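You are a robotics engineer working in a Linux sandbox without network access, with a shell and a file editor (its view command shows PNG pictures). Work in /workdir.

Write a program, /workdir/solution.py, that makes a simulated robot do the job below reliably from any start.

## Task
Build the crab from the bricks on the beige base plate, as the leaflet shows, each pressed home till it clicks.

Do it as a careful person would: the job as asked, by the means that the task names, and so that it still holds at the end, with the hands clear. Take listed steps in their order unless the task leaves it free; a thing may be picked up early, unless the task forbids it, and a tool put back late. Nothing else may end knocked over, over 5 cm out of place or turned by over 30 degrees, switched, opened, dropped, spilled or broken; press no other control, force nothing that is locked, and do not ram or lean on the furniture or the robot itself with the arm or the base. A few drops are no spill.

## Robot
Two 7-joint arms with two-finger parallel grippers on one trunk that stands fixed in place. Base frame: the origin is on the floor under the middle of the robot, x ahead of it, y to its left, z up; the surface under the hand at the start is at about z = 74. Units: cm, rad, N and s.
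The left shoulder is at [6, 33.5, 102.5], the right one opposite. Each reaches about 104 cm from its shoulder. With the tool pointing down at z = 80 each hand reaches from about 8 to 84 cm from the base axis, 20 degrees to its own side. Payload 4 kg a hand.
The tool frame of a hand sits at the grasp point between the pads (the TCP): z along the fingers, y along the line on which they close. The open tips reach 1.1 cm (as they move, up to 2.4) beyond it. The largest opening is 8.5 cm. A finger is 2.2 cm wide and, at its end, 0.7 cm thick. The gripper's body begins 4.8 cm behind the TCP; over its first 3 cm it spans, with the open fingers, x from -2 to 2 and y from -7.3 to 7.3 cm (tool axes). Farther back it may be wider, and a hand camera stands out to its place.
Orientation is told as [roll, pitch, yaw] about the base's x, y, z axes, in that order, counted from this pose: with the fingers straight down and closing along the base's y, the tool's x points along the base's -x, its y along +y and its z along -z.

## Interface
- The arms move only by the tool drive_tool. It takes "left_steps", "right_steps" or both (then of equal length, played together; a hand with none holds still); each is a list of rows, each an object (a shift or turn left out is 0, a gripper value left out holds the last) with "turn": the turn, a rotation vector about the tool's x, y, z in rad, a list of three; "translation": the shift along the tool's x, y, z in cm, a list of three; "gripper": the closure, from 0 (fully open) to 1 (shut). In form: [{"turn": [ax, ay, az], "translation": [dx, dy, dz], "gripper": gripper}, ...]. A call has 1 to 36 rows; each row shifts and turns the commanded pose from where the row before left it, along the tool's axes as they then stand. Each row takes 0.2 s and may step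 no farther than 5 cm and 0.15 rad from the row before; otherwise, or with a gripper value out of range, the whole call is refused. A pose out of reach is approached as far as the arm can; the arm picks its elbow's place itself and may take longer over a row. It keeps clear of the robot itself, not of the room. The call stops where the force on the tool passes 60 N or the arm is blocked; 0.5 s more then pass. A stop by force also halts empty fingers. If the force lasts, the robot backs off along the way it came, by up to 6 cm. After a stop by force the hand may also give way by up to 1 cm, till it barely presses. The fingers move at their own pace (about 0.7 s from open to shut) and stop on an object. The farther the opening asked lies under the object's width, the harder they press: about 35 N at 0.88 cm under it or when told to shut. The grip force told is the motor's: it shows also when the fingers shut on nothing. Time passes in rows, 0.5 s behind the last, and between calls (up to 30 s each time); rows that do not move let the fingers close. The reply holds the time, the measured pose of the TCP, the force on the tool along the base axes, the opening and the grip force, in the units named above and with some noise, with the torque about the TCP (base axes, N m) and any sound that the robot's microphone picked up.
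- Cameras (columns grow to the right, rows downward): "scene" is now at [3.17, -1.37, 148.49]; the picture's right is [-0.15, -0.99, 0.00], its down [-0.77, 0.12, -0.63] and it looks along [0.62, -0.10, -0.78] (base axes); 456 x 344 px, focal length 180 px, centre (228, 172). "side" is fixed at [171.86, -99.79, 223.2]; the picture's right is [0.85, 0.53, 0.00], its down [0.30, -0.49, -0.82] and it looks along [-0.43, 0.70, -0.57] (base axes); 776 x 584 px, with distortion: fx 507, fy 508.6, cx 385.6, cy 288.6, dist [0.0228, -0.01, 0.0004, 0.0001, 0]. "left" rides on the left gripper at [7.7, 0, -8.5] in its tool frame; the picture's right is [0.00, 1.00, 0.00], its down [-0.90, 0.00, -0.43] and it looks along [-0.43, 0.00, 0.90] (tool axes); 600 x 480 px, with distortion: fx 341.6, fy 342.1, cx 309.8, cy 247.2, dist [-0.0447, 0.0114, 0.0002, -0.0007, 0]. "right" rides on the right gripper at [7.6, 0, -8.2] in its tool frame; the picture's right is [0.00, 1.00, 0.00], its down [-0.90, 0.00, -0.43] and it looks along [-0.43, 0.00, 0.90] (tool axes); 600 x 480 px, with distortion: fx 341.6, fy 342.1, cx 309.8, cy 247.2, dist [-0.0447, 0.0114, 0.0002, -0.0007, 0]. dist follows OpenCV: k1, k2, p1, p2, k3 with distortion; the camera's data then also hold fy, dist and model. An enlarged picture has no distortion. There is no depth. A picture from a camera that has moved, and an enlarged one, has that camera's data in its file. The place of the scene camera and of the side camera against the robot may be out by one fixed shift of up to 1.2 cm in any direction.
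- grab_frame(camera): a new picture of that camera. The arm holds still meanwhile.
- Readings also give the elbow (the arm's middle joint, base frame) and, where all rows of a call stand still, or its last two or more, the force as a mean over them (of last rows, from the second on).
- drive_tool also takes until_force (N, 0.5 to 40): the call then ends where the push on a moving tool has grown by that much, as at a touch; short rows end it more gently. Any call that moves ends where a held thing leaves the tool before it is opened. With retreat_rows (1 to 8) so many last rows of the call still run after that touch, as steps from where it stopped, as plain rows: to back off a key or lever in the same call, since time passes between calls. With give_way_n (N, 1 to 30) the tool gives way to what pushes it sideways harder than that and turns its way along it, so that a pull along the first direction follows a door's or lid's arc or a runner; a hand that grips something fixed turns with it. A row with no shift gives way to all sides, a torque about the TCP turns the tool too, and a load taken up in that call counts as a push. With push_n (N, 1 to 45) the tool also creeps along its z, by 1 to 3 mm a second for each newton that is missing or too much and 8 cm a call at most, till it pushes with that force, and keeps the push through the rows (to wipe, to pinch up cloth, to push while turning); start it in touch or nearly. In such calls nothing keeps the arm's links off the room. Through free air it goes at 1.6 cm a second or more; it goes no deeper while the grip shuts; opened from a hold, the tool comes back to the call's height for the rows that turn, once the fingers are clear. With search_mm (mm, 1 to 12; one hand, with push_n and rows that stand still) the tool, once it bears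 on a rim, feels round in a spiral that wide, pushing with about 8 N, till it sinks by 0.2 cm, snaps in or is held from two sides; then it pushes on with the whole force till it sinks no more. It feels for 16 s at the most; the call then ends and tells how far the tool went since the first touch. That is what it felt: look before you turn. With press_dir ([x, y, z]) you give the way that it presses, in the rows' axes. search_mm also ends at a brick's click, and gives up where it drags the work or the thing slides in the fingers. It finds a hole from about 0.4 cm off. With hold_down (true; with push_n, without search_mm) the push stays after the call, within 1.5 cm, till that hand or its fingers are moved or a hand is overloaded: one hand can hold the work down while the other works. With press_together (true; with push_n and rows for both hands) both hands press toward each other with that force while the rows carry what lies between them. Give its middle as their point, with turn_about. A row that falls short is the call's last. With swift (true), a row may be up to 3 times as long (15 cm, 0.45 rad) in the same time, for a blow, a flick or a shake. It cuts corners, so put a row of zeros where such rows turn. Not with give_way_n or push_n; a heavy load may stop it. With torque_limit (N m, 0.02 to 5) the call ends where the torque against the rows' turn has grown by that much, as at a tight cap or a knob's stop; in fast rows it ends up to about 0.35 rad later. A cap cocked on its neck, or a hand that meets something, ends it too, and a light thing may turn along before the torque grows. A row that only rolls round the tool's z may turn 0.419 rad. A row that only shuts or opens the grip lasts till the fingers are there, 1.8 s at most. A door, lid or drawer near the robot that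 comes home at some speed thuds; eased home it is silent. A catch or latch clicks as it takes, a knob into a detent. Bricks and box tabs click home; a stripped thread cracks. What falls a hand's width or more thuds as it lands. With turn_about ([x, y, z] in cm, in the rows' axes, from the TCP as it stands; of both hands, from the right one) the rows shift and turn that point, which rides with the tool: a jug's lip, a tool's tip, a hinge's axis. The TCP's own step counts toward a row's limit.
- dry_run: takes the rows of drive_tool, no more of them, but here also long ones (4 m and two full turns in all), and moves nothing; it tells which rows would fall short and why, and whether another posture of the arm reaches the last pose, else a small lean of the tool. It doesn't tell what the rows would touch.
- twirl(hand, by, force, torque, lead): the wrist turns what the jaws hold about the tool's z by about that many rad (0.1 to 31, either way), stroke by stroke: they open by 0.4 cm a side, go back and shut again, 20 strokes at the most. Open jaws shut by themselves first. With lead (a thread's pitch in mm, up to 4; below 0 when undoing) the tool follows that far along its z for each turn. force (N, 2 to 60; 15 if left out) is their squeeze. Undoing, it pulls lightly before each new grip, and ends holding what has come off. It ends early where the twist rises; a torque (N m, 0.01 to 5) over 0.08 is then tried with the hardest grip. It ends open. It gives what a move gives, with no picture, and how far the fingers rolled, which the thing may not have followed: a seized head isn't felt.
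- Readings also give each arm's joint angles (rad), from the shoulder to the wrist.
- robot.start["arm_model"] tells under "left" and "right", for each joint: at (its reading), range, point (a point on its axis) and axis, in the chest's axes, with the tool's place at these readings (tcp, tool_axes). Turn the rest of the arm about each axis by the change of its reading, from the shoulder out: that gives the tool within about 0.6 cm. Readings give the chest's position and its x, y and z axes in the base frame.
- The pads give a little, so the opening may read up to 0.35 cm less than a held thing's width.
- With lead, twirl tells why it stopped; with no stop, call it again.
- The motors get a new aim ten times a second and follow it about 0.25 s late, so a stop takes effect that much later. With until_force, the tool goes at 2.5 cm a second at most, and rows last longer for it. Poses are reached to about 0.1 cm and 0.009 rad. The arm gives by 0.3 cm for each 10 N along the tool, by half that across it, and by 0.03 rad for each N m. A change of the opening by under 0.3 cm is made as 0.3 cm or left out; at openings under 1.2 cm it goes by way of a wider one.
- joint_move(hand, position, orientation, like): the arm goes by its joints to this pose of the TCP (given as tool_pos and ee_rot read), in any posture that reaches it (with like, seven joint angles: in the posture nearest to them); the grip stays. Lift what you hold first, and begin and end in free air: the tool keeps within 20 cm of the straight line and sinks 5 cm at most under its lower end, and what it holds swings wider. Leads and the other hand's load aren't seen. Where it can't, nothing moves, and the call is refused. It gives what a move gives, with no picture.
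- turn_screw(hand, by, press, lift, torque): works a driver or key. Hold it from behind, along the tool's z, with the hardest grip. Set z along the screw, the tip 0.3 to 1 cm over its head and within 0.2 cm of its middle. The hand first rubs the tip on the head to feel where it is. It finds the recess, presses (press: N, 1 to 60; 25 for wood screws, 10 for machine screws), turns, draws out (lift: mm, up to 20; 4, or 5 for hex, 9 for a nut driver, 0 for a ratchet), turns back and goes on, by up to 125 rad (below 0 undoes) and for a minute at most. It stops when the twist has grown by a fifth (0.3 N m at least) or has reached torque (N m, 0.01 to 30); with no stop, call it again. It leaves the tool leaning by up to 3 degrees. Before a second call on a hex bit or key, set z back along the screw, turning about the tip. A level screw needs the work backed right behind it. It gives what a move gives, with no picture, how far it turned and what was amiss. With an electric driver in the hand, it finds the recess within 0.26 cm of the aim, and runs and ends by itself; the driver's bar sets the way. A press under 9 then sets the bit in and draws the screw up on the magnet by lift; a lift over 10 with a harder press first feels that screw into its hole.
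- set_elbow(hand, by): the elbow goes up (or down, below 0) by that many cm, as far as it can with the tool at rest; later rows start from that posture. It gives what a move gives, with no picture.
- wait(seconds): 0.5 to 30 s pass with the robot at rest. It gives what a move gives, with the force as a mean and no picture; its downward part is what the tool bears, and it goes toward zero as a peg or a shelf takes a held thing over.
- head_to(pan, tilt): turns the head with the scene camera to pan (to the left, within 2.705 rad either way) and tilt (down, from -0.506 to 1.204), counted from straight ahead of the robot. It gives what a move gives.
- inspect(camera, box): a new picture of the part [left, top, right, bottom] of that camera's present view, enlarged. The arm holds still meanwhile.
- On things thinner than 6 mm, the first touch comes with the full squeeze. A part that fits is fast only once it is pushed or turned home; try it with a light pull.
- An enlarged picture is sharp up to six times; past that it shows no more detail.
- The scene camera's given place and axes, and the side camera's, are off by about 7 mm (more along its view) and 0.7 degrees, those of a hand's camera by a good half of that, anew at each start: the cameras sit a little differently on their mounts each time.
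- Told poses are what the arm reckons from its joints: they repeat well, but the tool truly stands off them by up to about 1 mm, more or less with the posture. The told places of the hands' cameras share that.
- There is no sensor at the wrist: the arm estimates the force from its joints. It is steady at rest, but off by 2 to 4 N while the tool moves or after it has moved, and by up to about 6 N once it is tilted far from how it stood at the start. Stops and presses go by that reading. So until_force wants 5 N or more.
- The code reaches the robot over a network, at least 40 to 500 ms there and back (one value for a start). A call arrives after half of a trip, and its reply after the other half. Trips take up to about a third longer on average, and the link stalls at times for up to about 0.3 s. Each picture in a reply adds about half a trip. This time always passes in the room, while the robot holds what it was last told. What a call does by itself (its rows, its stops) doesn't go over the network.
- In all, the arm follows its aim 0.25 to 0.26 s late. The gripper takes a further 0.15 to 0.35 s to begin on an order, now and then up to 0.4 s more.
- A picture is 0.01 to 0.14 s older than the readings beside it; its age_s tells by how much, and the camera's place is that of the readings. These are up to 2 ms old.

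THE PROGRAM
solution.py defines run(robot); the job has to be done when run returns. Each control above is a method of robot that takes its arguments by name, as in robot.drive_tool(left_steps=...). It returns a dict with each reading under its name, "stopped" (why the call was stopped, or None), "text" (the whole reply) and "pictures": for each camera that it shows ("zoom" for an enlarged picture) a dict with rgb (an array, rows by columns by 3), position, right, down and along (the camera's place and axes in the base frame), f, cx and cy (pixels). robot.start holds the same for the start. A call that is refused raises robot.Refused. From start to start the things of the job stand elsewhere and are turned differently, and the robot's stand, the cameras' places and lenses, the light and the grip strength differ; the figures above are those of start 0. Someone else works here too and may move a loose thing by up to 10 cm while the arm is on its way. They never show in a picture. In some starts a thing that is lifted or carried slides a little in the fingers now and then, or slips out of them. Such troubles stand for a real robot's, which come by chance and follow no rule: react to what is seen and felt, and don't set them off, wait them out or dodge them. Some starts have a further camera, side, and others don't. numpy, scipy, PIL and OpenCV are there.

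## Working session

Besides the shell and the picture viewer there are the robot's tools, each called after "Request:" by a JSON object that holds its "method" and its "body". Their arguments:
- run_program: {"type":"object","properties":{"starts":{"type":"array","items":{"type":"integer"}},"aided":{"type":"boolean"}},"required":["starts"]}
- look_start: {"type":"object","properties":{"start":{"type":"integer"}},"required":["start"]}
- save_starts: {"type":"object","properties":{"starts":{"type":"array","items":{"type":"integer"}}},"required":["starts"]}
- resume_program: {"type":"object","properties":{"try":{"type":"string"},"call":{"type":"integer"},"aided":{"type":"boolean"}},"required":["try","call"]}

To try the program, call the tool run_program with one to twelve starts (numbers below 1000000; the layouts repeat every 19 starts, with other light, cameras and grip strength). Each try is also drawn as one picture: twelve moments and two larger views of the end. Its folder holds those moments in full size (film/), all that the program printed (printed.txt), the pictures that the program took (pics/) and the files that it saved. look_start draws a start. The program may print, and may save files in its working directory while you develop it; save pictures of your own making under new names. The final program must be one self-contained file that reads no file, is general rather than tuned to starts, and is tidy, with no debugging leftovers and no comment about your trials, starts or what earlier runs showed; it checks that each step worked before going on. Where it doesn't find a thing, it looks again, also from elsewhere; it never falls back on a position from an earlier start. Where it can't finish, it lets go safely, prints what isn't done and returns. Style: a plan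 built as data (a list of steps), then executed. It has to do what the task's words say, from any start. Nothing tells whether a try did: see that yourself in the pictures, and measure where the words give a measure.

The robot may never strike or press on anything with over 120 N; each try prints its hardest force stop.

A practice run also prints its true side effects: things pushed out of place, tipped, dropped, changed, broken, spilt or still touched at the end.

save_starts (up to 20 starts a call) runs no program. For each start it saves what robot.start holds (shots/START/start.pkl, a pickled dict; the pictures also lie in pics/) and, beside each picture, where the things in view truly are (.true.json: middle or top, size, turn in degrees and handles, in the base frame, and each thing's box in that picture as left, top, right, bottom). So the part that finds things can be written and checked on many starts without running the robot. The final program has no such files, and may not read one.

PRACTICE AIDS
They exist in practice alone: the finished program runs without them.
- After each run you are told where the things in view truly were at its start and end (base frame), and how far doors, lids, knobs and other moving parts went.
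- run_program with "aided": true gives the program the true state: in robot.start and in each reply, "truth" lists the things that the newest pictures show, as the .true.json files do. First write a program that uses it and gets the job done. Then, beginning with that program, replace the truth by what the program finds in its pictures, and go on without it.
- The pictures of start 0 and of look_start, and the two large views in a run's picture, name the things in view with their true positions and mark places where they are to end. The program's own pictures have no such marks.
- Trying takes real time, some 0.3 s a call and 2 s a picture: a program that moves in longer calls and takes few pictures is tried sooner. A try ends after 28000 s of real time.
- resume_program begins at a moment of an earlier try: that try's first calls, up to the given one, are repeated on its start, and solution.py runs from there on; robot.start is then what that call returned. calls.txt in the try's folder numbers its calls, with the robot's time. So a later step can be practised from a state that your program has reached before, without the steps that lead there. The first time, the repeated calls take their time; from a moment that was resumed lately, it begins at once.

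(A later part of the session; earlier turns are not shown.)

```bash
cd /workdir && cat src/6_job*
```

```text
# ------------------------------------------------------------------ the job

ATTEMPTS = 12         # at one step, before the job is given up
# How a brick feels for its studs: how far to each side, in how many lines, how much turned, and where it stops.
SWEEPS = [(0.28, 7, 0, 0), (0.38, 9, 0.012, 0), (0.38, 9, -0.012, 0.7)]
# From where a hand surveys the table: ahead, to its own side, height, lean, and how far the place may vary.
STANDS = [(54, 34, 32, 0.0, 0.3), (56, 20, 24, 0.0, 1), (72, 28, 24, 0.2, -1), (70, 8, 24, 0.3, 1)]


class Setback(Exception):
    """Something went otherwise than planned; the step starts again from a fresh look."""


class Stuck(Exception):
    """The job cannot be finished."""


class Job:
    def __init__(self, robot):
        self.hands = [Hand(robot, 'right'), Hand(robot, 'left')]
        self.builder, self.scene = self.hands[0], Scene()
        self.hand_over = None
        self.holder = self.held = None      # the hand with a brick, and that brick in the tool's axes
        self.held_width = 0.0               # the opening at which it was gripped
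        self.strays = []                    # bricks that do not stand on the table, each where it was last known
        self.setbacks = 0                   # so far in the present step
        self.random = np.random.default_rng(0)

    def choose(self, options):
        """Of (cost, choice) pairs the cheapest; after setbacks other good ones get their chance too."""
        doubt = 0.15 * min(max(self.setbacks - 1, 0), 4)
        return min(options, key=lambda option: option[0] + doubt * self.random.normal(), default=(np.inf, None))

    # -------------------------------------------------- getting about

    def travel(self, hand, goal, width=None):
        """Takes a hand to the goal, over everything on the way, with the other hand out of it."""
        for other in self.hands:
            if other is not hand:
                self.park(other)
        self.pass_over(hand, goal, width)

    def pass_over(self, hand, goal, width=None):
        start = hand.aim
        path = self.carrying_path(goal) if hand is self.holder else self.empty_path(hand, goal)
        arrived = hand.move(*path, goal, width=width, pace=4.5, rest=1)
        self.check_hold(came_from=start)
        if not arrived or not hand.stands_at(goal):
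            hand.settle()
            raise Setback('the %s hand did not get where it was sent' % hand.name)

    def ceiling(self, hand, A, B):
        """The height that the fingers and their load keep above between two tool poses."""
        margin = 7.5 + 8 * max(np.linalg.norm(T[:2, 2]) for T in (A, B))
        return max(self.scene.top_along(A, B, margin), hand.table + 2) + 1

    def empty_path(self, hand, goal):
        """Open fingers leave and come along their own axis, unless they lie nearly level."""
        height = self.ceiling(hand, hand.aim, goal) + 2.3
        return [at_height(T, height) if T[2, 2] > -0.7 else backed(T, (T[2, 3] - height) / T[2, 2])
                for T in (hand.aim, goal) if T[2, 3] < height - 0.05]

    def carrying_path(self, goal):
        """A brick is carried no higher than it must be, so that it would not fall far."""
        hand = self.holder
        poses = [hand.aim, *hand.line(hand.aim, goal, 4.0)]
        corners = apply(self.held.pose, self.held.kind.shape.corners)
        below = 0.1 - min((corners @ T[2, :3]).min() for T in poses)
        needs = [self.ceiling(hand, A, B) + below for A, B in zip(poses[:1] + poses, poses[1:] + poses[-1:])]
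        heights = np.minimum(np.maximum.accumulate(needs), np.maximum.accumulate(needs[::-1])[::-1])
        return [at_height(T, height) for T, height in zip(poses, heights)]

    def check_hold(self, came_from=None):
        """Notes a brick that has left the fingers; it lies some way back, as the hand takes time to stop."""
        hand = self.holder
        if hand and hand.width < self.held_width - 0.3:
            hand.move(0)
            self.held_width = hand.width
        if hand and hand.width < 1.0:
            back = np.zeros(3) if came_from is None else (came_from - hand.tool)[:3, 3]
            back *= 6 / max(np.linalg.norm(back), 12)
            self.strays.append(Thing(self.held.kind, shifted(hand.tool @ self.held.pose, back)))
            self.holder = self.held = None
            raise Setback('the %s slipped out of the fingers' % self.strays[-1].kind.name)

    def park(self, hand):
        if not hand.parked:
            winding = np.clip(hand.winding(hand.aim), 0.3, 5.4)
            self.pass_over(hand, hand.facing_out(*REST_PLACE * (1, hand.side), hand.table + 20, winding=winding))
            hand.parked = True

    def look(self, hand):
        view = hand.look()
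        held = [Thing(self.held.kind, view.tool @ self.held.pose)] if hand is self.holder else []
        return view, self.scene.update(view, hand.table, held)

    def look_from(self, hand, T):
        """Looks from a tool pose, drawn toward the shoulder if it is out of reach."""
        T = shifted(T, hand.outward(T[:3, 3]) * min(hand.slack(T) - 1, 0))
        self.travel(hand, T, width=None if hand is self.holder else MAX_WIDTH)
        return self.look(hand)

    def look_round(self, hand, place, height, offset):
        """Views of a place from three sides."""
        windings = sorted((0.5, 2.6, 4.7), reverse=bool(hand.winding(hand.aim) > 2.6))
        poses = [hand.facing_out(*place[:2], hand.table + height, winding=winding) for winding in windings]
        return [self.look_from(hand, shifted(T, -offset * T[:3, 0]))[0] for T in poses]

    def survey(self, stands=STANDS):
        """Each hand looks over its half of the table; after a setback, from other places."""
        shift = self.random.uniform(-8, 8) if self.setbacks else 0
        return [self.look_from(hand, hand.facing_out(x, (y + sway * shift) * hand.side, hand.table + z, lean))[0]
                for hand in sorted(self.hands, key=lambda hand: hand.parked) for x, y, z, lean, sway in stands]

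    # -------------------------------------------------- getting ready

    def get_ready(self):
        self.survey(STANDS if self.setbacks else STANDS[1:2])
        if self.scene.work is None:
            raise Setback('the base plate is not to be seen')
        self.builder = min(self.hands, key=lambda hand: np.linalg.norm(hand.shoulder - self.scene.work[:3, 3]))
        for hand in sorted(self.hands, key=lambda hand: hand.parked):
            if not hand.calibrated:
                self.tune(hand)
        self.scene = Scene(self.scene.work)
        self.survey()

    def tune(self, hand):
        """Feels the table's height, and finds how the hand's camera sits from views all round one place."""
        own = [brick.pose[:3, 3] for brick in self.scene.bricks if brick.pose[1, 3] * hand.side > 0]
        by_bricks = own and hand is not self.builder and self.setbacks < 2
        place = np.median(own, axis=0) if by_bricks else self.scene.work[:3, 3]
        place = place - hand.outward(place) * max(np.linalg.norm((place - hand.shoulder)[:2]) - 63, 0)
        room = self.scene.free_room(self.scene.things())
        spots = map_spots(room >= min(3.5, room.max()))
        spot = spots[np.linalg.norm(spots - (place - 5 * hand.outward(place))[:2], axis=1).argmin()]
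        self.travel(hand, hand.facing_out(*spot, TABLE_HEIGHT + 5.5), width=1.0)
        if not hand.feel(hand.tool, 5) or abs(hand.tool[2, 3] - tip_length(hand.width) - TABLE_HEIGHT) > 0.8:
            raise Setback('the table was not to be felt')
        hand.table = hand.tool[2, 3] - tip_length(hand.width)
        views = self.look_round(hand, place, 16 + 5 * (self.setbacks % 2), 4)
        correction = calibrate(views, self.scene.work, hand.table)
        if correction is None:
            raise Setback('the %s camera showed too little to steer by' % hand.name)
        hand.correction, hand.calibrated = correction, True

    # -------------------------------------------------- the plate

    def look_at_work(self):
        """Finds the work anew, from higher up and all over the table if need be."""
        hand, last = self.builder, self.scene.work
        for height, winding in ((14, np.clip(hand.winding(hand.aim), 0.3, 5.4)), (22, 0.4)):
            T = hand.facing_out(*last[:2, 3], hand.table + height, winding=winding)
            if any(thing.kind is PLATE for thing in self.look_from(hand, shifted(T, -3 * T[:3, 0]))[1]):
                return
            self.scene.work_lost = True
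        self.survey()
        if self.scene.work_lost:
            raise Setback('the base plate is not to be seen')

    def plate_slack(self, work):
        """How much reach the builder has to spare for the steps to come, with the work at this pose."""
        tools = [work @ seat_of(step) @ hold_pose(step.kind, 0)[0] for step in PLAN if step not in self.scene.built]
        return min(self.builder.slack(backed(tool, 5)) for tool in tools)

    def lay_out(self):
        """Brings the plate well within the builder's reach and settles on a place for handing bricks over."""
        for _ in range(4):
            work, goal = self.scene.work, self.plate_goal()
            sweep = [Thing(PLATE, shifted(work, t * (goal - work)[:3, 3])) for t in np.linspace(0, 1, 5)]
            self.hand_over = self.hand_over_place(sweep[-1])
            if apart(goal, work) < 1:
                return
            while in_way := [brick for brick in self.scene.bricks
                             if min(gap(footprint(brick) + 0.5 * UP, plate) for plate in sweep) < 0.8]:
                self.set_aside(in_way[0], sweep)
            self.drag_plate(goal)
        if self.plate_slack(self.scene.work) < 0:
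            raise Setback('the base plate is out of reach')

    def plate_goal(self):
        work, room = self.scene.work, self.scene.free_room([])
        if self.plate_slack(work) > 1.5 and look_up(room, footprint(Thing(PLATE, work), -1)).min() > 0:
            return work
        options = []
        for shift in itertools.product(np.arange(-20.0, 13), np.arange(-12.0, 13), [0]):
            plate = Thing(PLATE, shifted(work, shift))
            if look_up(room, apply(plate.pose, PLATE.shape.corners)).min() > 1:
                nearness = [max(0, 3 - gap(footprint(brick) + 0.5 * UP, plate))
                            for brick in self.scene.bricks if apart(brick.pose, plate.pose) < 20]
                strain = max(0, 4 - self.plate_slack(plate.pose))
                options.append((np.linalg.norm(shift) + sum(nearness) + 8 * strain, plate.pose))
        return self.choose(options)[1] if options else work

    def hand_over_place(self, plate):
        """A stretch of table beside the plate that both hands reach, as a thing to keep free."""
        room = self.scene.free_room([plate])
        spots = map_spots(room > 0)
        farthest = np.max([np.linalg.norm(spots - hand.shoulder[:2], axis=1) for hand in self.hands], axis=0)
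        merit = np.minimum(look_up(room, spots), 6) - np.maximum(farthest - 66, 0) - 0.01 * farthest
        return Thing(HAND_OVER, flat(*spots[merit.argmax()], self.builder.table, 0))

    def drag_plate(self, goal):
        """Draws the work along the table with the fingertips pressed on it; set apart, they keep it from turning."""
        hand, options = self.builder, []
        self.look_at_work()
        way = (goal - self.scene.work)[:3, 3] * (1, 1, 0)
        places = [(self.scene.work @ pose((x * PITCH, y * PITCH, 0)), PLATE, width)
                  for x in (-2, 0, 2) for y in range(-3, 4) for width in (3 * PITCH - 0.7, 0)]
        places += [(T, kind, 0) for kind, T in self.scene.work_things()[1:] if not kind.hold]
        for (T, kind, width), spin in itertools.product(places, np.arange(4) * np.pi / 2):
            grip = leaned(hand, Grip(T @ upright(0, 0, kind.shape.size[2] + tip_length(width), spin), T, width))
            if grip and hand.reaches(shifted(grip.tool, way)):
                room = self.scene.clearance(apply(shifted(grip.tool, 0.8 * UP), hand_points(width)), hand.table)
                lean, skew = abs(grip.tool[2, :2])
                cost = 0.3 * apart(T, self.scene.work) + 0.05 * hand.winding(grip.tool) + 5 * lean + 20 * skew
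                if room > 0.3:
                    options.append((cost - 0.5 * width, grip))
        if not options:
            raise Stuck('the work offers no place to draw it by')
        tool, _, width = self.choose(options)[1]
        self.travel(hand, shifted(tool, 1.2 * UP), width=width)
        if hand.feel(tool, 1):
            hand.move(shifted(hand.aim, way), pace=0.5, push_n=9)
        hand.move(shifted(hand.aim, 3 * UP), rest=1)
        hand.aim = hand.tool
        self.look_at_work()

    # -------------------------------------------------- fetching bricks

    def room_for(self, hand, grip, brick=None):
        return self.scene.clearance(apply(grip.tool, hand_points(grip.width + FINGER_PLAY)), hand.table, brick)

    def building_grip(self, step, brick):
        """An upright grip with which the builder can take the brick straight to its seat, or None."""
        hand, options = self.builder, []
        for spin, T in itertools.product((0, np.pi), likenesses(brick)):
            hold, width = hold_pose(step.kind, spin)
            grip, seated = Grip(T @ hold, T, width), self.scene.work @ seat_of(step) @ hold
            if hand.reaches(seated) and hand.reaches(backed(grip.tool, LOOK_BACK)):
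                room = self.room_for(hand, grip, brick)
                if room > 0.1:
                    off_plate = apart(seated @ hand.mount, self.scene.work)
                    turning = abs(hand.winding(seated) - hand.winding(grip.tool))
                    options.append((0.2 * off_plate + 0.2 * turning - 3 * min(room, 0.8), grip))
        return self.choose(options)[1]

    def fetching_grip(self, bricks):
        """The hand, the brick and the grip with which one of these bricks is lifted most safely."""
        options = []
        for hand, brick in itertools.product(self.hands, bricks):
            kind, (x, y, _) = brick.kind, brick.kind.shape.size
            slides = (0, -0.3) if kind.hold else (0, -0.3, 0.3)
            holds = [(spin, slide * x) for spin in (0, np.pi) for slide in slides]
            if not kind.hold and y < x < 3.3:
                holds += [(np.pi / 2, 0), (-np.pi / 2, 0)]
            poses = likenesses(brick) if kind.period < np.pi else [brick.pose]
            for T, (spin, slide) in itertools.product(poses, holds):
                hold, width = hold_pose(kind, spin, slide=slide)
                grip = leaned(hand, Grip(T @ hold, T, width))
                if grip:
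                    room, (lean, skew) = self.room_for(hand, grip, brick), abs(grip.tool[2, :2])
                    turning = abs(hand.winding(grip.tool) - hand.winding(hand.aim))
                    effort = width + turning + 4 * (hand is not self.builder)
                    askew = 6 * skew + 20 * max(skew - 0.15, 0) + 2 * lean + 0.5 * abs(slide)
< truncated lines 267-420 >
...)
        raise Setback('the %s is not yet within reach' % step.kind.name)

    # -------------------------------------------------- bricks that got away

    def search_for(self, kind, count):
        """Looks the table over for bricks; if too few stand there, an odd patch of their colour is taken for one."""
        views = self.survey()
        if len(self.scene.bricks_of(kind)) < count:
            place = self.scene.odd_place(views, kind.colour, self.builder.table)
            if place is not None:
                self.strays.append(Thing(kind, pose(place)))
            raise Setback('one %s is missing' % kind.name)

    def recover(self, step):
        """Finds a stray brick and, unless it stands on the table, sets it down there more nearly upright.

        The step's own brick on its seat is only gripped, as the plate might come up with it.
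        """
        kind, last = self.strays[-1]
        hand = min(self.hands, key=lambda hand: np.linalg.norm(hand.shoulder - last[:3, 3]))
        before = self.scene.bricks
        views = self.look_round(hand, last[:3, 3], 15, 0)
        known = [brick for brick in self.scene.bricks if any(apart(brick.pose, old.pose) < 1 for old in before)]
        brick = find_stray(views, kind, last[:3, 3], self.scene.work_things() + known, hand.table)
        if brick is None:
            self.strays.pop()
            self.scene.searched.append(last[:3, 3])
            return self.search_for(kind, sum(step.kind is kind for step in PLAN if step not in self.scene.built))
        body = apply(brick.pose, kind.shape.skin(self.random, 200)[0])
        self.scene.bricks = [other for other in self.scene.bricks if gap(body, other) > -0.3]
        if tilt_of(brick.pose) < 0.08 and brick.pose[2, 3] < hand.table + 0.4:
            self.strays.pop()
            return self.scene.bricks.append(Thing(kind, flat(*brick.pose[:2, 3], hand.table, yaw_of(brick.pose))))
        self.strays[-1] = brick
        in_place = self.grip_in_place(step, brick)
        hand, grip = (self.builder, in_place) if in_place else self.righting_grip(brick)
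        self.travel(hand, backed(grip.tool, LOOK_BACK), width=min(grip.width + FINGER_PLAY + 1, MAX_WIDTH))
        leeway = (0.3, 0.3, 0.3, 0.02, 0.02, 0.02)
        result = fit([hand.look()], alone(kind), grip.brick, leeway, 0.4, 0.03, self.scene.things())
        if result.outline > 0.45:
            grip = Grip(shifted(grip.tool, (result.pose - grip.brick)[:3, 3]), result.pose, grip.width)
        self.grasp(hand, kind, grip)
        self.strays.pop()
        if in_place:
            self.sight_held(hand.look(), known=False)
        else:
            self.put_down()

    def grip_in_place(self, step, brick):
        """The builder's grip for seating a brick that already lies on the step's seat, or None."""
        seat = self.scene.work @ seat_of(step)
        if brick.kind is not step.kind or len(self.strays) > 1 or not lies_on(brick, seat):
            return None
        T = flat(*brick.pose[:3, 3], yaw_of(nearest_likeness(brick, seat)))
        holds = [stud_hold_pose(spin) if step.by_studs else hold_pose(step.kind, spin) for spin in (0, np.pi)]
        return self.choose([(apart(T @ hold @ self.builder.mount, self.scene.work), Grip(T @ hold, T, width))
                            for hold, width in holds if self.builder.reaches(T @ hold)])[1]

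    def righting_grip(self, brick):
        options = []
        for (cost, plain), hand in itertools.product(righting_grips(brick), self.hands):
            grip = leaned(hand, plain)
            if grip:
                room = self.room_for(hand, grip)
                change = np.linalg.norm(step_between(plain.tool, grip.tool) * (1, 1, 1, 3, 3, 3))
                options.append((cost + change - 4 * min(room, 0.4) + 8 * (room < 0), (hand, grip)))
        if not options:
            raise Stuck('the %s lies where it cannot be gripped' % brick.kind.name)
        return self.choose(options)[1]

    # -------------------------------------------------- building

    def sight_held(self, view, known):
        """Measures how the brick sits in the fingers, where it may have slid since it was last seen."""
        kind, expected, work = self.held.kind, view.tool @ self.held.pose, self.scene.work_things()
        x, y, z = view.tool[:3, :3].T
        ways = np.array([np.r_[x, 0, 0, 0], np.r_[z, 0, 0, 0], np.r_[0, 0, 0, y]])
        spins = kind is not BLACK_ROUND
        leeway = np.array([0.08, 0.1, 0.06, 0.003, 0.008, 0.004 * spins]) * (0.3 if known else 1)
        result = fit([view], alone(kind), expected, leeway, 0 if known else 0.2, blockers=work)
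        leeway = (0.2, 0.15, 0.4, 0.005, 0.08, 0.005 * spins)
        slid = max((fit([view], alone(kind), shifted(expected, aside * y), leeway, 0.8, 0.15, work, ways)
                    for aside in ([0] if known else [0, -0.14, 0.14])), key=lambda trial: trial.evidence)
        if slid.evidence > result.evidence + 0.15 * abs(result.evidence) + 5:
            result = slid
        held = np.linalg.inv(view.tool) @ result.pose
        if result.outline > 0.45:
            self.held = Thing(kind, held)
        if result.outline <= 0.45 or tilt_of(FINGERS_DOWN @ held) > 0.1:
            raise Setback('the %s has slid in the fingers' % kind.name)
        return Thing(kind, result.pose)

    def sight(self, step, known=True):
        """Measures the held brick and the work in one picture; returns the tool pose that seats the brick."""
        hand, last, parts = self.builder, self.scene.work, self.scene.parts()
        view = hand.look()
        brick = self.sight_held(view, known)
        quick = known and fit([view], parts, last, level(0.3, 0.1, 0.004, 0.02), 0.5, 0.025, [brick])
        work = quick.pose if quick and quick.support > 0.55 else find_work(view, parts, hand.table, last, [brick])
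        if work is None or apart(work, last) > 1.5:
            raise Setback('the base plate is not where it was seen')
        self.scene.work = work
        return work @ seat_of(step) @ np.linalg.inv(self.held.pose)

    def lower_to_seat(self, step):
        """Brings the held brick close over its studs, a little clear of its neighbours."""
        hand = self.builder
        seat = self.scene.work @ seat_of(step)
        rise = (self.scene.top_along(seat, seat, 7) + 1.2 - seat[2, 3]) * UP
        self.travel(hand, shifted(seat @ np.linalg.inv(self.held.pose), rise))
        aside = 0.25 * self.scene.work[:3, :3] @ open_side(step, self.scene.built)
        aim = hand.aim_for(shifted(self.sight(step, known=False), aside))
        hand.move(shifted(aim, rise - 0.3 * UP), shifted(aim, (STUD_H + 0.6) * UP), pace=0.5, until_force=8)
        self.check_hold()

    def touch_down(self, step):
        """Sets the held brick on its studs; returns the tool pose that seats it."""
        hand = self.builder
        tool = self.sight(step)
        hand.feel(tool, 0.2)
        self.check_hold()
        if hand.tool[2, 3] > tool[2, 3] + STUD_H + 0.3:
            raise Setback('the %s met something over its seat' % step.kind.name)
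        return tool

    def find_studs(self, step, tool):
        """Slides the brick lightly to and fro on the stud tops; True once it has sunk in or the plate follows it."""
        hand, touch = self.builder, self.builder.tool[2, 3]
        away = open_side(step, self.scene.built)
        away = self.scene.work[:3, :3] @ (away if away.any() else (1, 0, 0))
        for reach, count, twist, stop_aside in SWEEPS:
            centre, work = hand.loaded(at_height(tool, touch), 0.35, sag=0.15), self.scene.work
            path = [nudged(centre, np.r_[aside * away + along * (-1) ** i * np.cross(away, UP), 0, 0, twist])
                    for i, aside in enumerate(np.linspace(reach, -reach, count))
                    for along in (-reach / 3, reach / 3, reach)]
            hand.move(centre, *path, shifted(centre, stop_aside * away), rest=1)
            self.check_hold()
            sunk, miss = hand.tool[2, 3] < max(touch - 0.06, tool[2, 3] + STUD_H - 0.035), 0
            with contextlib.suppress(Setback):      # in doubt it counts as caught: lifting might lift the plate
                tool = self.sight(step)
                miss = apart(tool, hand.tool)
            if sunk and miss < 0.18:
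                return True
        return miss < 0.25 or apart(work, self.scene.work) > 0.25

    def seat(self, step):
        hand = self.builder
        for attempt in range(3):
            if attempt or not lies_on(Thing(step.kind, hand.tool @ self.held.pose), self.scene.work @ seat_of(step)):
                self.lower_to_seat(step)
            if self.find_studs(step, self.touch_down(step)):
                return
        raise Setback('the %s did not find its studs' % step.kind.name)

    def stand_back(self, step):
        """Lets go of a brick on its seat, rises and looks; returns how far it stands off, in the seat's axes."""
        hand, parts = self.builder, [*self.scene.parts(), Thing(step.kind, seat_of(step))]
        start = hand.aim
        hand.move(*([hand.width + 0.9] if hand is self.holder else []), shifted(start, 2.5 * UP), pace=1.5)
        self.holder = self.held = None
        hand.move(shifted(start, 5 * UP), width=max(hand.width, 6), rest=3)
        view = hand.look()
        work = find_work(view, parts, hand.table, self.scene.work)
        if work is not None:
            self.scene.work = work
        seat = self.scene.work @ seat_of(step)
        leeway = level(0.3, 0.3, 0.05, 0.05 * (step.kind is not BLACK_ROUND))
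        result = fit([view], alone(step.kind), seat, leeway, 0.3, 0.03, self.scene.work_things())
        offset = step_between(np.eye(4), np.linalg.inv(seat) @ result.pose)
        return offset if result.outline > 0.4 else np.full(6, np.inf)

    def press(self, step, place, force):
        """Presses on a place of the brick with the shut fingertips."""
        hand = self.builder
        seat = self.scene.work @ seat_of(step)
        spin = np.pi * (abs(wrap(yaw_of(hand.aim @ FINGERS_DOWN) - yaw_of(seat))) > np.pi / 2)
        tool = seat @ upright(*(place + tip_length(0) * UP), spin)
        hand.move(0, shifted(tool, 1.3 * UP), rest=1)
        hand.feel(tool, 0.4)
        hand.push(force)

    def press_home(self, step, clicks_before):
        """Pushes the brick in as far as the grip allows, then with the fingertips till it clicks.

        A small brick gets the fingertips in any case, as letting go of it may lift one of its edges.
        """
        hand, small = self.builder, step.kind.shape.radius < 2 * PITCH - 0.5
        hand.push(8 if step.by_studs else 30, travel=0.4)
        offset = self.stand_back(step)
        for presses, place in enumerate([*press_places(step.kind)] * 2):
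            clicked = hand.clicks > clicks_before
            if clicked and (presses or not small) or np.linalg.norm(offset[:2]) > 0.25:
                break
            self.press(step, place, 22 if clicked else 54)
            offset = self.stand_back(step)
        lies_home = np.linalg.norm(offset * (1, 1, 1, 3, 3, 3)) < 0.13
        if not (lies_home or hand.clicks > clicks_before and self.shows_built(step, offset)):
            self.strays.append(Thing(step.kind, self.scene.work @ seat_of(step)))
            raise Setback('the %s did not go home' % step.kind.name)

    def shows_built(self, step, offset):
        """Whether a brick that has clicked is on its own seat, with a second look where the first leaves doubt."""
        if np.linalg.norm(offset[:3]) < 0.27:
            return True
        self.look_at_work()
        seat, leeway = self.scene.work @ seat_of(step), level(0.1, 0.1, 0.01, 0.01)
        result = fit([self.builder.look()], alone(step.kind), seat, leeway, blockers=self.scene.work_things())
        return result.outline > 0.4

    def put_in_order(self, step):
        """Mends what an earlier setback has left: a brick in the hand, a shifted plate, stray bricks."""
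        if not self.setbacks:
            self.scene.searched = []
        elif self.holder or not self.strays:
            self.look_at_work()
        if self.holder:
            self.put_down(step=step if self.held.kind is step.kind else None)
        for _ in range(5):
            if self.strays:
                self.recover(step)
        if self.strays:
            raise Setback('the %s is not yet upright' % self.strays[-1].kind.name)

    def build(self, step):
        self.put_in_order(step)
        if not self.holder:
            self.lay_out()
            self.take(step)
            if step.by_studs:
                self.shift_grip_to_studs()
        clicks = self.builder.clicks
        self.seat(step)
        self.press_home(step, clicks)
        self.scene.built.append(step)

    def loose_bricks(self):
        """How many of the built bricks are not home, to judge by what was heard."""
        return len(self.scene.built) - sum(hand.clicks for hand in self.hands)

    def press_again(self, step):
        """Presses a built brick once more, and with it those that it stands on."""
        hand = self.builder
        self.look_at_work()
        tools = [backed(self.scene.work @ seat_of(step) @ hold_pose(step.kind, spin)[0], 5) for spin in (0, np.pi)]
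        self.look_from(hand, min(tools, key=lambda tool: abs(hand.winding(tool) - np.pi)))
        self.press(step, press_places(step.kind)[0], 45)
        hand.move(shifted(hand.aim, 3 * UP))

    # -------------------------------------------------- the whole job

    def persist(self, action, *arguments):
        """Does something, starting over after each setback."""
        for self.setbacks in range(ATTEMPTS):
            try:
                return action(*arguments)
            except Setback as setback:
                print('trying again, as', setback)
        raise Stuck('the same step failed %d times' % ATTEMPTS)

    def carry_out(self, plan):
        self.persist(self.get_ready)
        for step in plan:
            self.persist(self.build, step)
        self.persist(self.look_at_work)
        for step in reversed(plan):
            if self.loose_bricks() > 0 and is_topmost(step, plan):
                self.persist(self.press_again, step)

    def wind_up(self):
        """Puts down what is held and takes both hands clear."""
        if self.holder:
            self.put_down()
        for hand in self.hands:
            self.park(hand)


def run(robot):
    job = Job(robot)
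    for stage in (lambda: job.carry_out(PLAN), lambda: job.persist(job.wind_up)):
        try:
            stage()
        except (Stuck, robot.Refused) as reason:
            print('giving up, as', reason)
    for step in PLAN:
        if step not in job.scene.built:
            print('not done: the %s of step %d' % (step.kind.name, step.number))
    if job.loose_bricks() > 0:
        print('not done: %d of the bricks in place did not click home' % job.loose_bricks())
```

```bash
cd /workdir && sed -n 266,422p src/6_job.py
```

```text
                    askew = 6 * skew + 20 * max(skew - 0.15, 0) + 2 * lean + 0.5 * abs(slide)
                    options.append((askew + 0.05 * effort - 4 * min(room, 0.6) + 10 * (room < 0), (hand, brick, grip)))
        if not options:
            raise Stuck('the %s lies out of reach' % bricks[0].kind.name)
        return self.choose(options)[1]

    def look_closely(self, hand, brick, grip):
        """Looks at a brick from over its grip; returns the grip fitted to where the brick truly lies."""
        self.travel(hand, backed(grip.tool, LOOK_BACK), width=min(grip.width + FINGER_PLAY + 1, MAX_WIDTH))
        view, seen = self.look(hand)
        if all(apart(thing.pose, brick.pose) > 1.5 for thing in seen):
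            # Glare may hide a brick's colour, but not its edges.
            spins = brick.kind is not BLACK_ROUND
            result = fit([view], alone(brick.kind), brick.pose, level(1, 0.1, 0.005, 0.3 * spins), 0.6, 0.15 * spins)
            if min(result.outline, result.support) > 0.55:
                seen = [Thing(brick.kind, result.pose)]
        for found in seen:
            if found.kind is brick.kind and apart(found.pose, brick.pose) < 1.5:
                T = nearest_likeness(found, grip.brick)
                T = at_height(T, np.clip(T[2, 3], hand.table - 0.1, hand.table + 0.1))
                if abs(wrap(yaw_of(T) - yaw_of(grip.brick))) < 0.2:
                    return Grip(T @ np.linalg.inv(grip.brick) @ grip.tool, T, grip.width)
        self.scene.forget(brick.pose, seen)
        if suitability(view, [brick])[0] > 0.3 and all(apart(thing.pose, brick.pose) > 3 for thing in seen):
            self.strays.append(brick)
        raise Setback('the %s is not where it was seen' % brick.kind.name)

    def pick(self, hand, brick, grip):
        grip = self.look_closely(hand, brick, grip)
        self.grasp(hand, brick.kind, grip)
        self.scene.forget(grip.brick)

    def shift_grip_to_studs(self):
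        """Lets go of a brick's sides, which has left it centred, and sets the fingertips on it beside the studs."""
        hand, kind, brick = self.holder, self.held.kind, self.holder.tool @ self.held.pose
        opening = STUD_SPAN + 0.42
        grip = Grip(at_height(hand.tool, brick[2, 3] + BRICK_H + tip_length(opening)), brick, STUD_SPAN)
        self.holder = self.held = None
        self.scene.bricks.append(Thing(kind, brick))
        hand.move(hand.width + 0.7, shifted(hand.aim_for(grip.tool), 1.1 * UP), opening, pace=1.5)
        hand.feel(grip.tool, 0.7)
        sunk = (grip.tool - hand.tool)[2, 3]
        if not -0.27 < sunk < 0.4:
            hand.move(backed(hand.aim, 3))
            raise Setback('the fingertips missed the top of the %s' % kind.name)
        if sunk > 0.16:     # over the rounded rim
            hand.move(shifted(hand.aim, sunk * UP), rest=1)
        self.close_on(hand, kind, grip)
        self.scene.forget(brick)

    def grasp(self, hand, kind, grip):
        """Lowers the open fingers to either side of a brick, or of its studs, and shuts them."""
        opening = min(grip.width + FINGER_PLAY, MAX_WIDTH)
        nearest = apply(np.linalg.inv(grip.tool) @ grip.brick, kind.shape.outer)[:, 2].min()
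        over = 0.8 + tip_length(opening) - nearest
        hand.move(backed(grip.tool, over), width=opening, rest=2)
        for _ in range(3):
            aim = hand.aim_for(grip.tool)
            if not hand.move(backed(aim, over - 0.2), aim, pace=0.5, until_force=8):
                hand.move(backed(hand.aim, 4))
                raise Setback('the fingers met something beside the %s' % kind.name)
            if grip.width != STUD_SPAN or abs((grip.tool - hand.tool)[2, 3]) < 0.05:
                break
        self.close_on(hand, kind, grip)

    def close_on(self, hand, kind, grip):
        hand.move(0)
        if not -0.45 < hand.width - grip.width < 0.5:
            hand.move(max(grip.width, hand.width) + FINGER_PLAY, backed(hand.aim, 4))
            raise Setback('the fingers missed the %s' % kind.name)
        # The pads centre the brick between them and square it up, unless they caught it askew.
        held = np.linalg.inv(hand.tool) @ grip.brick
        across = max((*held[:3, :3].T, *-held[:3, :3].T), key=lambda axis: axis[1])
        squaring = np.cross(across, (0, 1, 0)) * (1 if hand.width < grip.width + 0.1 else 0.5)
        middle = apply(held, kind.shape.size * UP / 2) * (1, 0, 1)
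        held = pose(middle, turn(squaring) @ held[:3, :3]) @ pose(-kind.shape.size * UP / 2)
        self.holder, self.held, self.held_width = hand, Thing(kind, held), hand.width

    def find_spot(self, hand, held, width, avoid=(), step=None):
        """The tool pose for putting a held brick down in the clear; with a step, where the builder can take it."""
        room, edge = self.scene.free_room([*self.scene.things(), *avoid]), self.scene.free_room([])
        work_left, rest = resting(held)
        fingers = [apply(T, hand_points(w + FINGER_PLAY)) for T, w in ((rest, width), hold_pose(held.kind, 0))]
        needed = np.vstack([footprint(*alone(held.kind))] + [points[points[:, 2] < 2.4] for points in fingers])
        if tilt_of(rest @ held.pose) > 0.1:
            needed = np.vstack([needed, 1.5 * held.kind.shape.radius * np.vstack([np.eye(3)[:2], -np.eye(3)[:2]])])
        spots = map_spots(room > 1.5)[::3]
        users = (hand, self.builder) if step else (hand,)
        farthest = np.max([np.linalg.norm(spots - user.shoulder[:2], axis=1) for user in users], axis=0)
        detour = np.linalg.norm(spots - (self.scene.work if step else hand.aim)[:2, 3], axis=1)
        ease = 0.15 * np.minimum(look_up(edge, spots), 12) - 0.025 * detour - 0.2 * np.maximum(farthest - 65, 0)
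        options = []
        for yaw in np.arange(12) * np.pi / 6:
            margin = look_up(room, spots[:, None] + apply(flat(0, 0, 0, yaw), needed)[:, :2]).min(axis=1, initial=9)
            merit, found = np.minimum(margin, 2.5) + ease - 99 * (margin < 0.7) - 99 * (farthest > 70), 0
            for i in np.argsort(-merit)[:np.clip((merit > -50).sum(), 0, 150)]:
                T = flat(*spots[i], hand.table, yaw)
                grip = Grip(T @ rest, T @ rest @ held.pose, width)
                if hand.reaches(grip.tool) and hand.reaches(backed(grip.tool, 6)) and self.room_for(hand, grip) > 0.3 \
                        and (step is None or self.building_grip(step, Thing(held.kind, T))):
                    turning = abs(hand.winding(grip.tool) - hand.winding(hand.aim))
                    # A brick that could not be turned over as it lay is put down at some other heading.
                    options.append((0.1 * turning - merit[i] + 3 * self.random.random() * (work_left > 5), grip.tool))
                    break
        return self.choose(options)[1]

    def put_down(self, avoid=(), step=None):
        hand = self.holder
        for wishes in ((avoid, step), (avoid,), ()):
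            tool = self.find_spot(hand, self.held, hand.width, *wishes)
            if tool is not None:
                break
        else:
            raise Stuck('there is no room to put a brick down')
        self.travel(hand, shifted(tool, 3.1 * UP))
        hand.feel(tool, 0.6)
        self.check_hold()
        if hand.tool[2, 3] > tool[2, 3] + 1.5:
            self.look_from(hand, hand.facing_out(*tool[:2, 3], hand.table + 14))
            raise Setback('something lies where the %s was to go' % self.held.kind.name)
        self.let_go()

    def let_go(self):
        hand, brick = self.holder, Thing(self.held.kind, self.holder.tool @ self.held.pose)
        self.holder = self.held = None
        if tilt_of(brick.pose) < 0.1:
            self.scene.bricks.append(Thing(brick.kind, flat(*brick.pose[:2, 3], hand.table, yaw_of(brick.pose))))
        else:
            self.strays.append(brick)
        hand.move(hand.width + FINGER_PLAY, backed(hand.aim, 3 + 4 * np.linalg.norm(hand.aim[:2, 2])), pace=1.5)

    def set_aside(self, brick, avoid=()):
        self.pick(*self.fetching_grip([brick]))
        self.put_down([*avoid, self.hand_over])

    def take(self, step):
        """Ends with the step's brick in the builder's hand, by way of the table where it lies awkwardly."""
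        for _ in range(5):
            if not self.scene.bricks_of(step.kind):
                self.search_for(step.kind, 1)
            bricks = sorted(self.scene.bricks_of(step.kind), key=lambda brick: apart(brick.pose, self.hand_over.pose))
            for brick in bricks:
                if grip := self.building_grip(step, brick):
                    return self.pick(self.builder, brick, grip)
            hand, brick, grip = self.fetching_grip(bricks)
            others = [other for other in self.scene.bricks if other is not brick]
            held = Thing(brick.kind, np.linalg.inv(grip.tool) @ grip.brick)
            fingers = apply(grip.tool, hand_points(grip.width + FINGER_PLAY))
            if others and min(gap(fingers, other) for other in others) < 0:
                self.set_aside(min(others, key=lambda other: gap(fingers, other)), [brick])
            elif others and self.find_spot(hand, held, grip.width, step=step) is None:
                self.set_aside(min(others, key=lambda other: apart(other.pose, self.hand_over.pose)))
            else:
                self.pick(hand, brick, grip)
                self.put_down(step=step)
        raise Setback('the %s is not yet within reach' % step.kind.name)
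```

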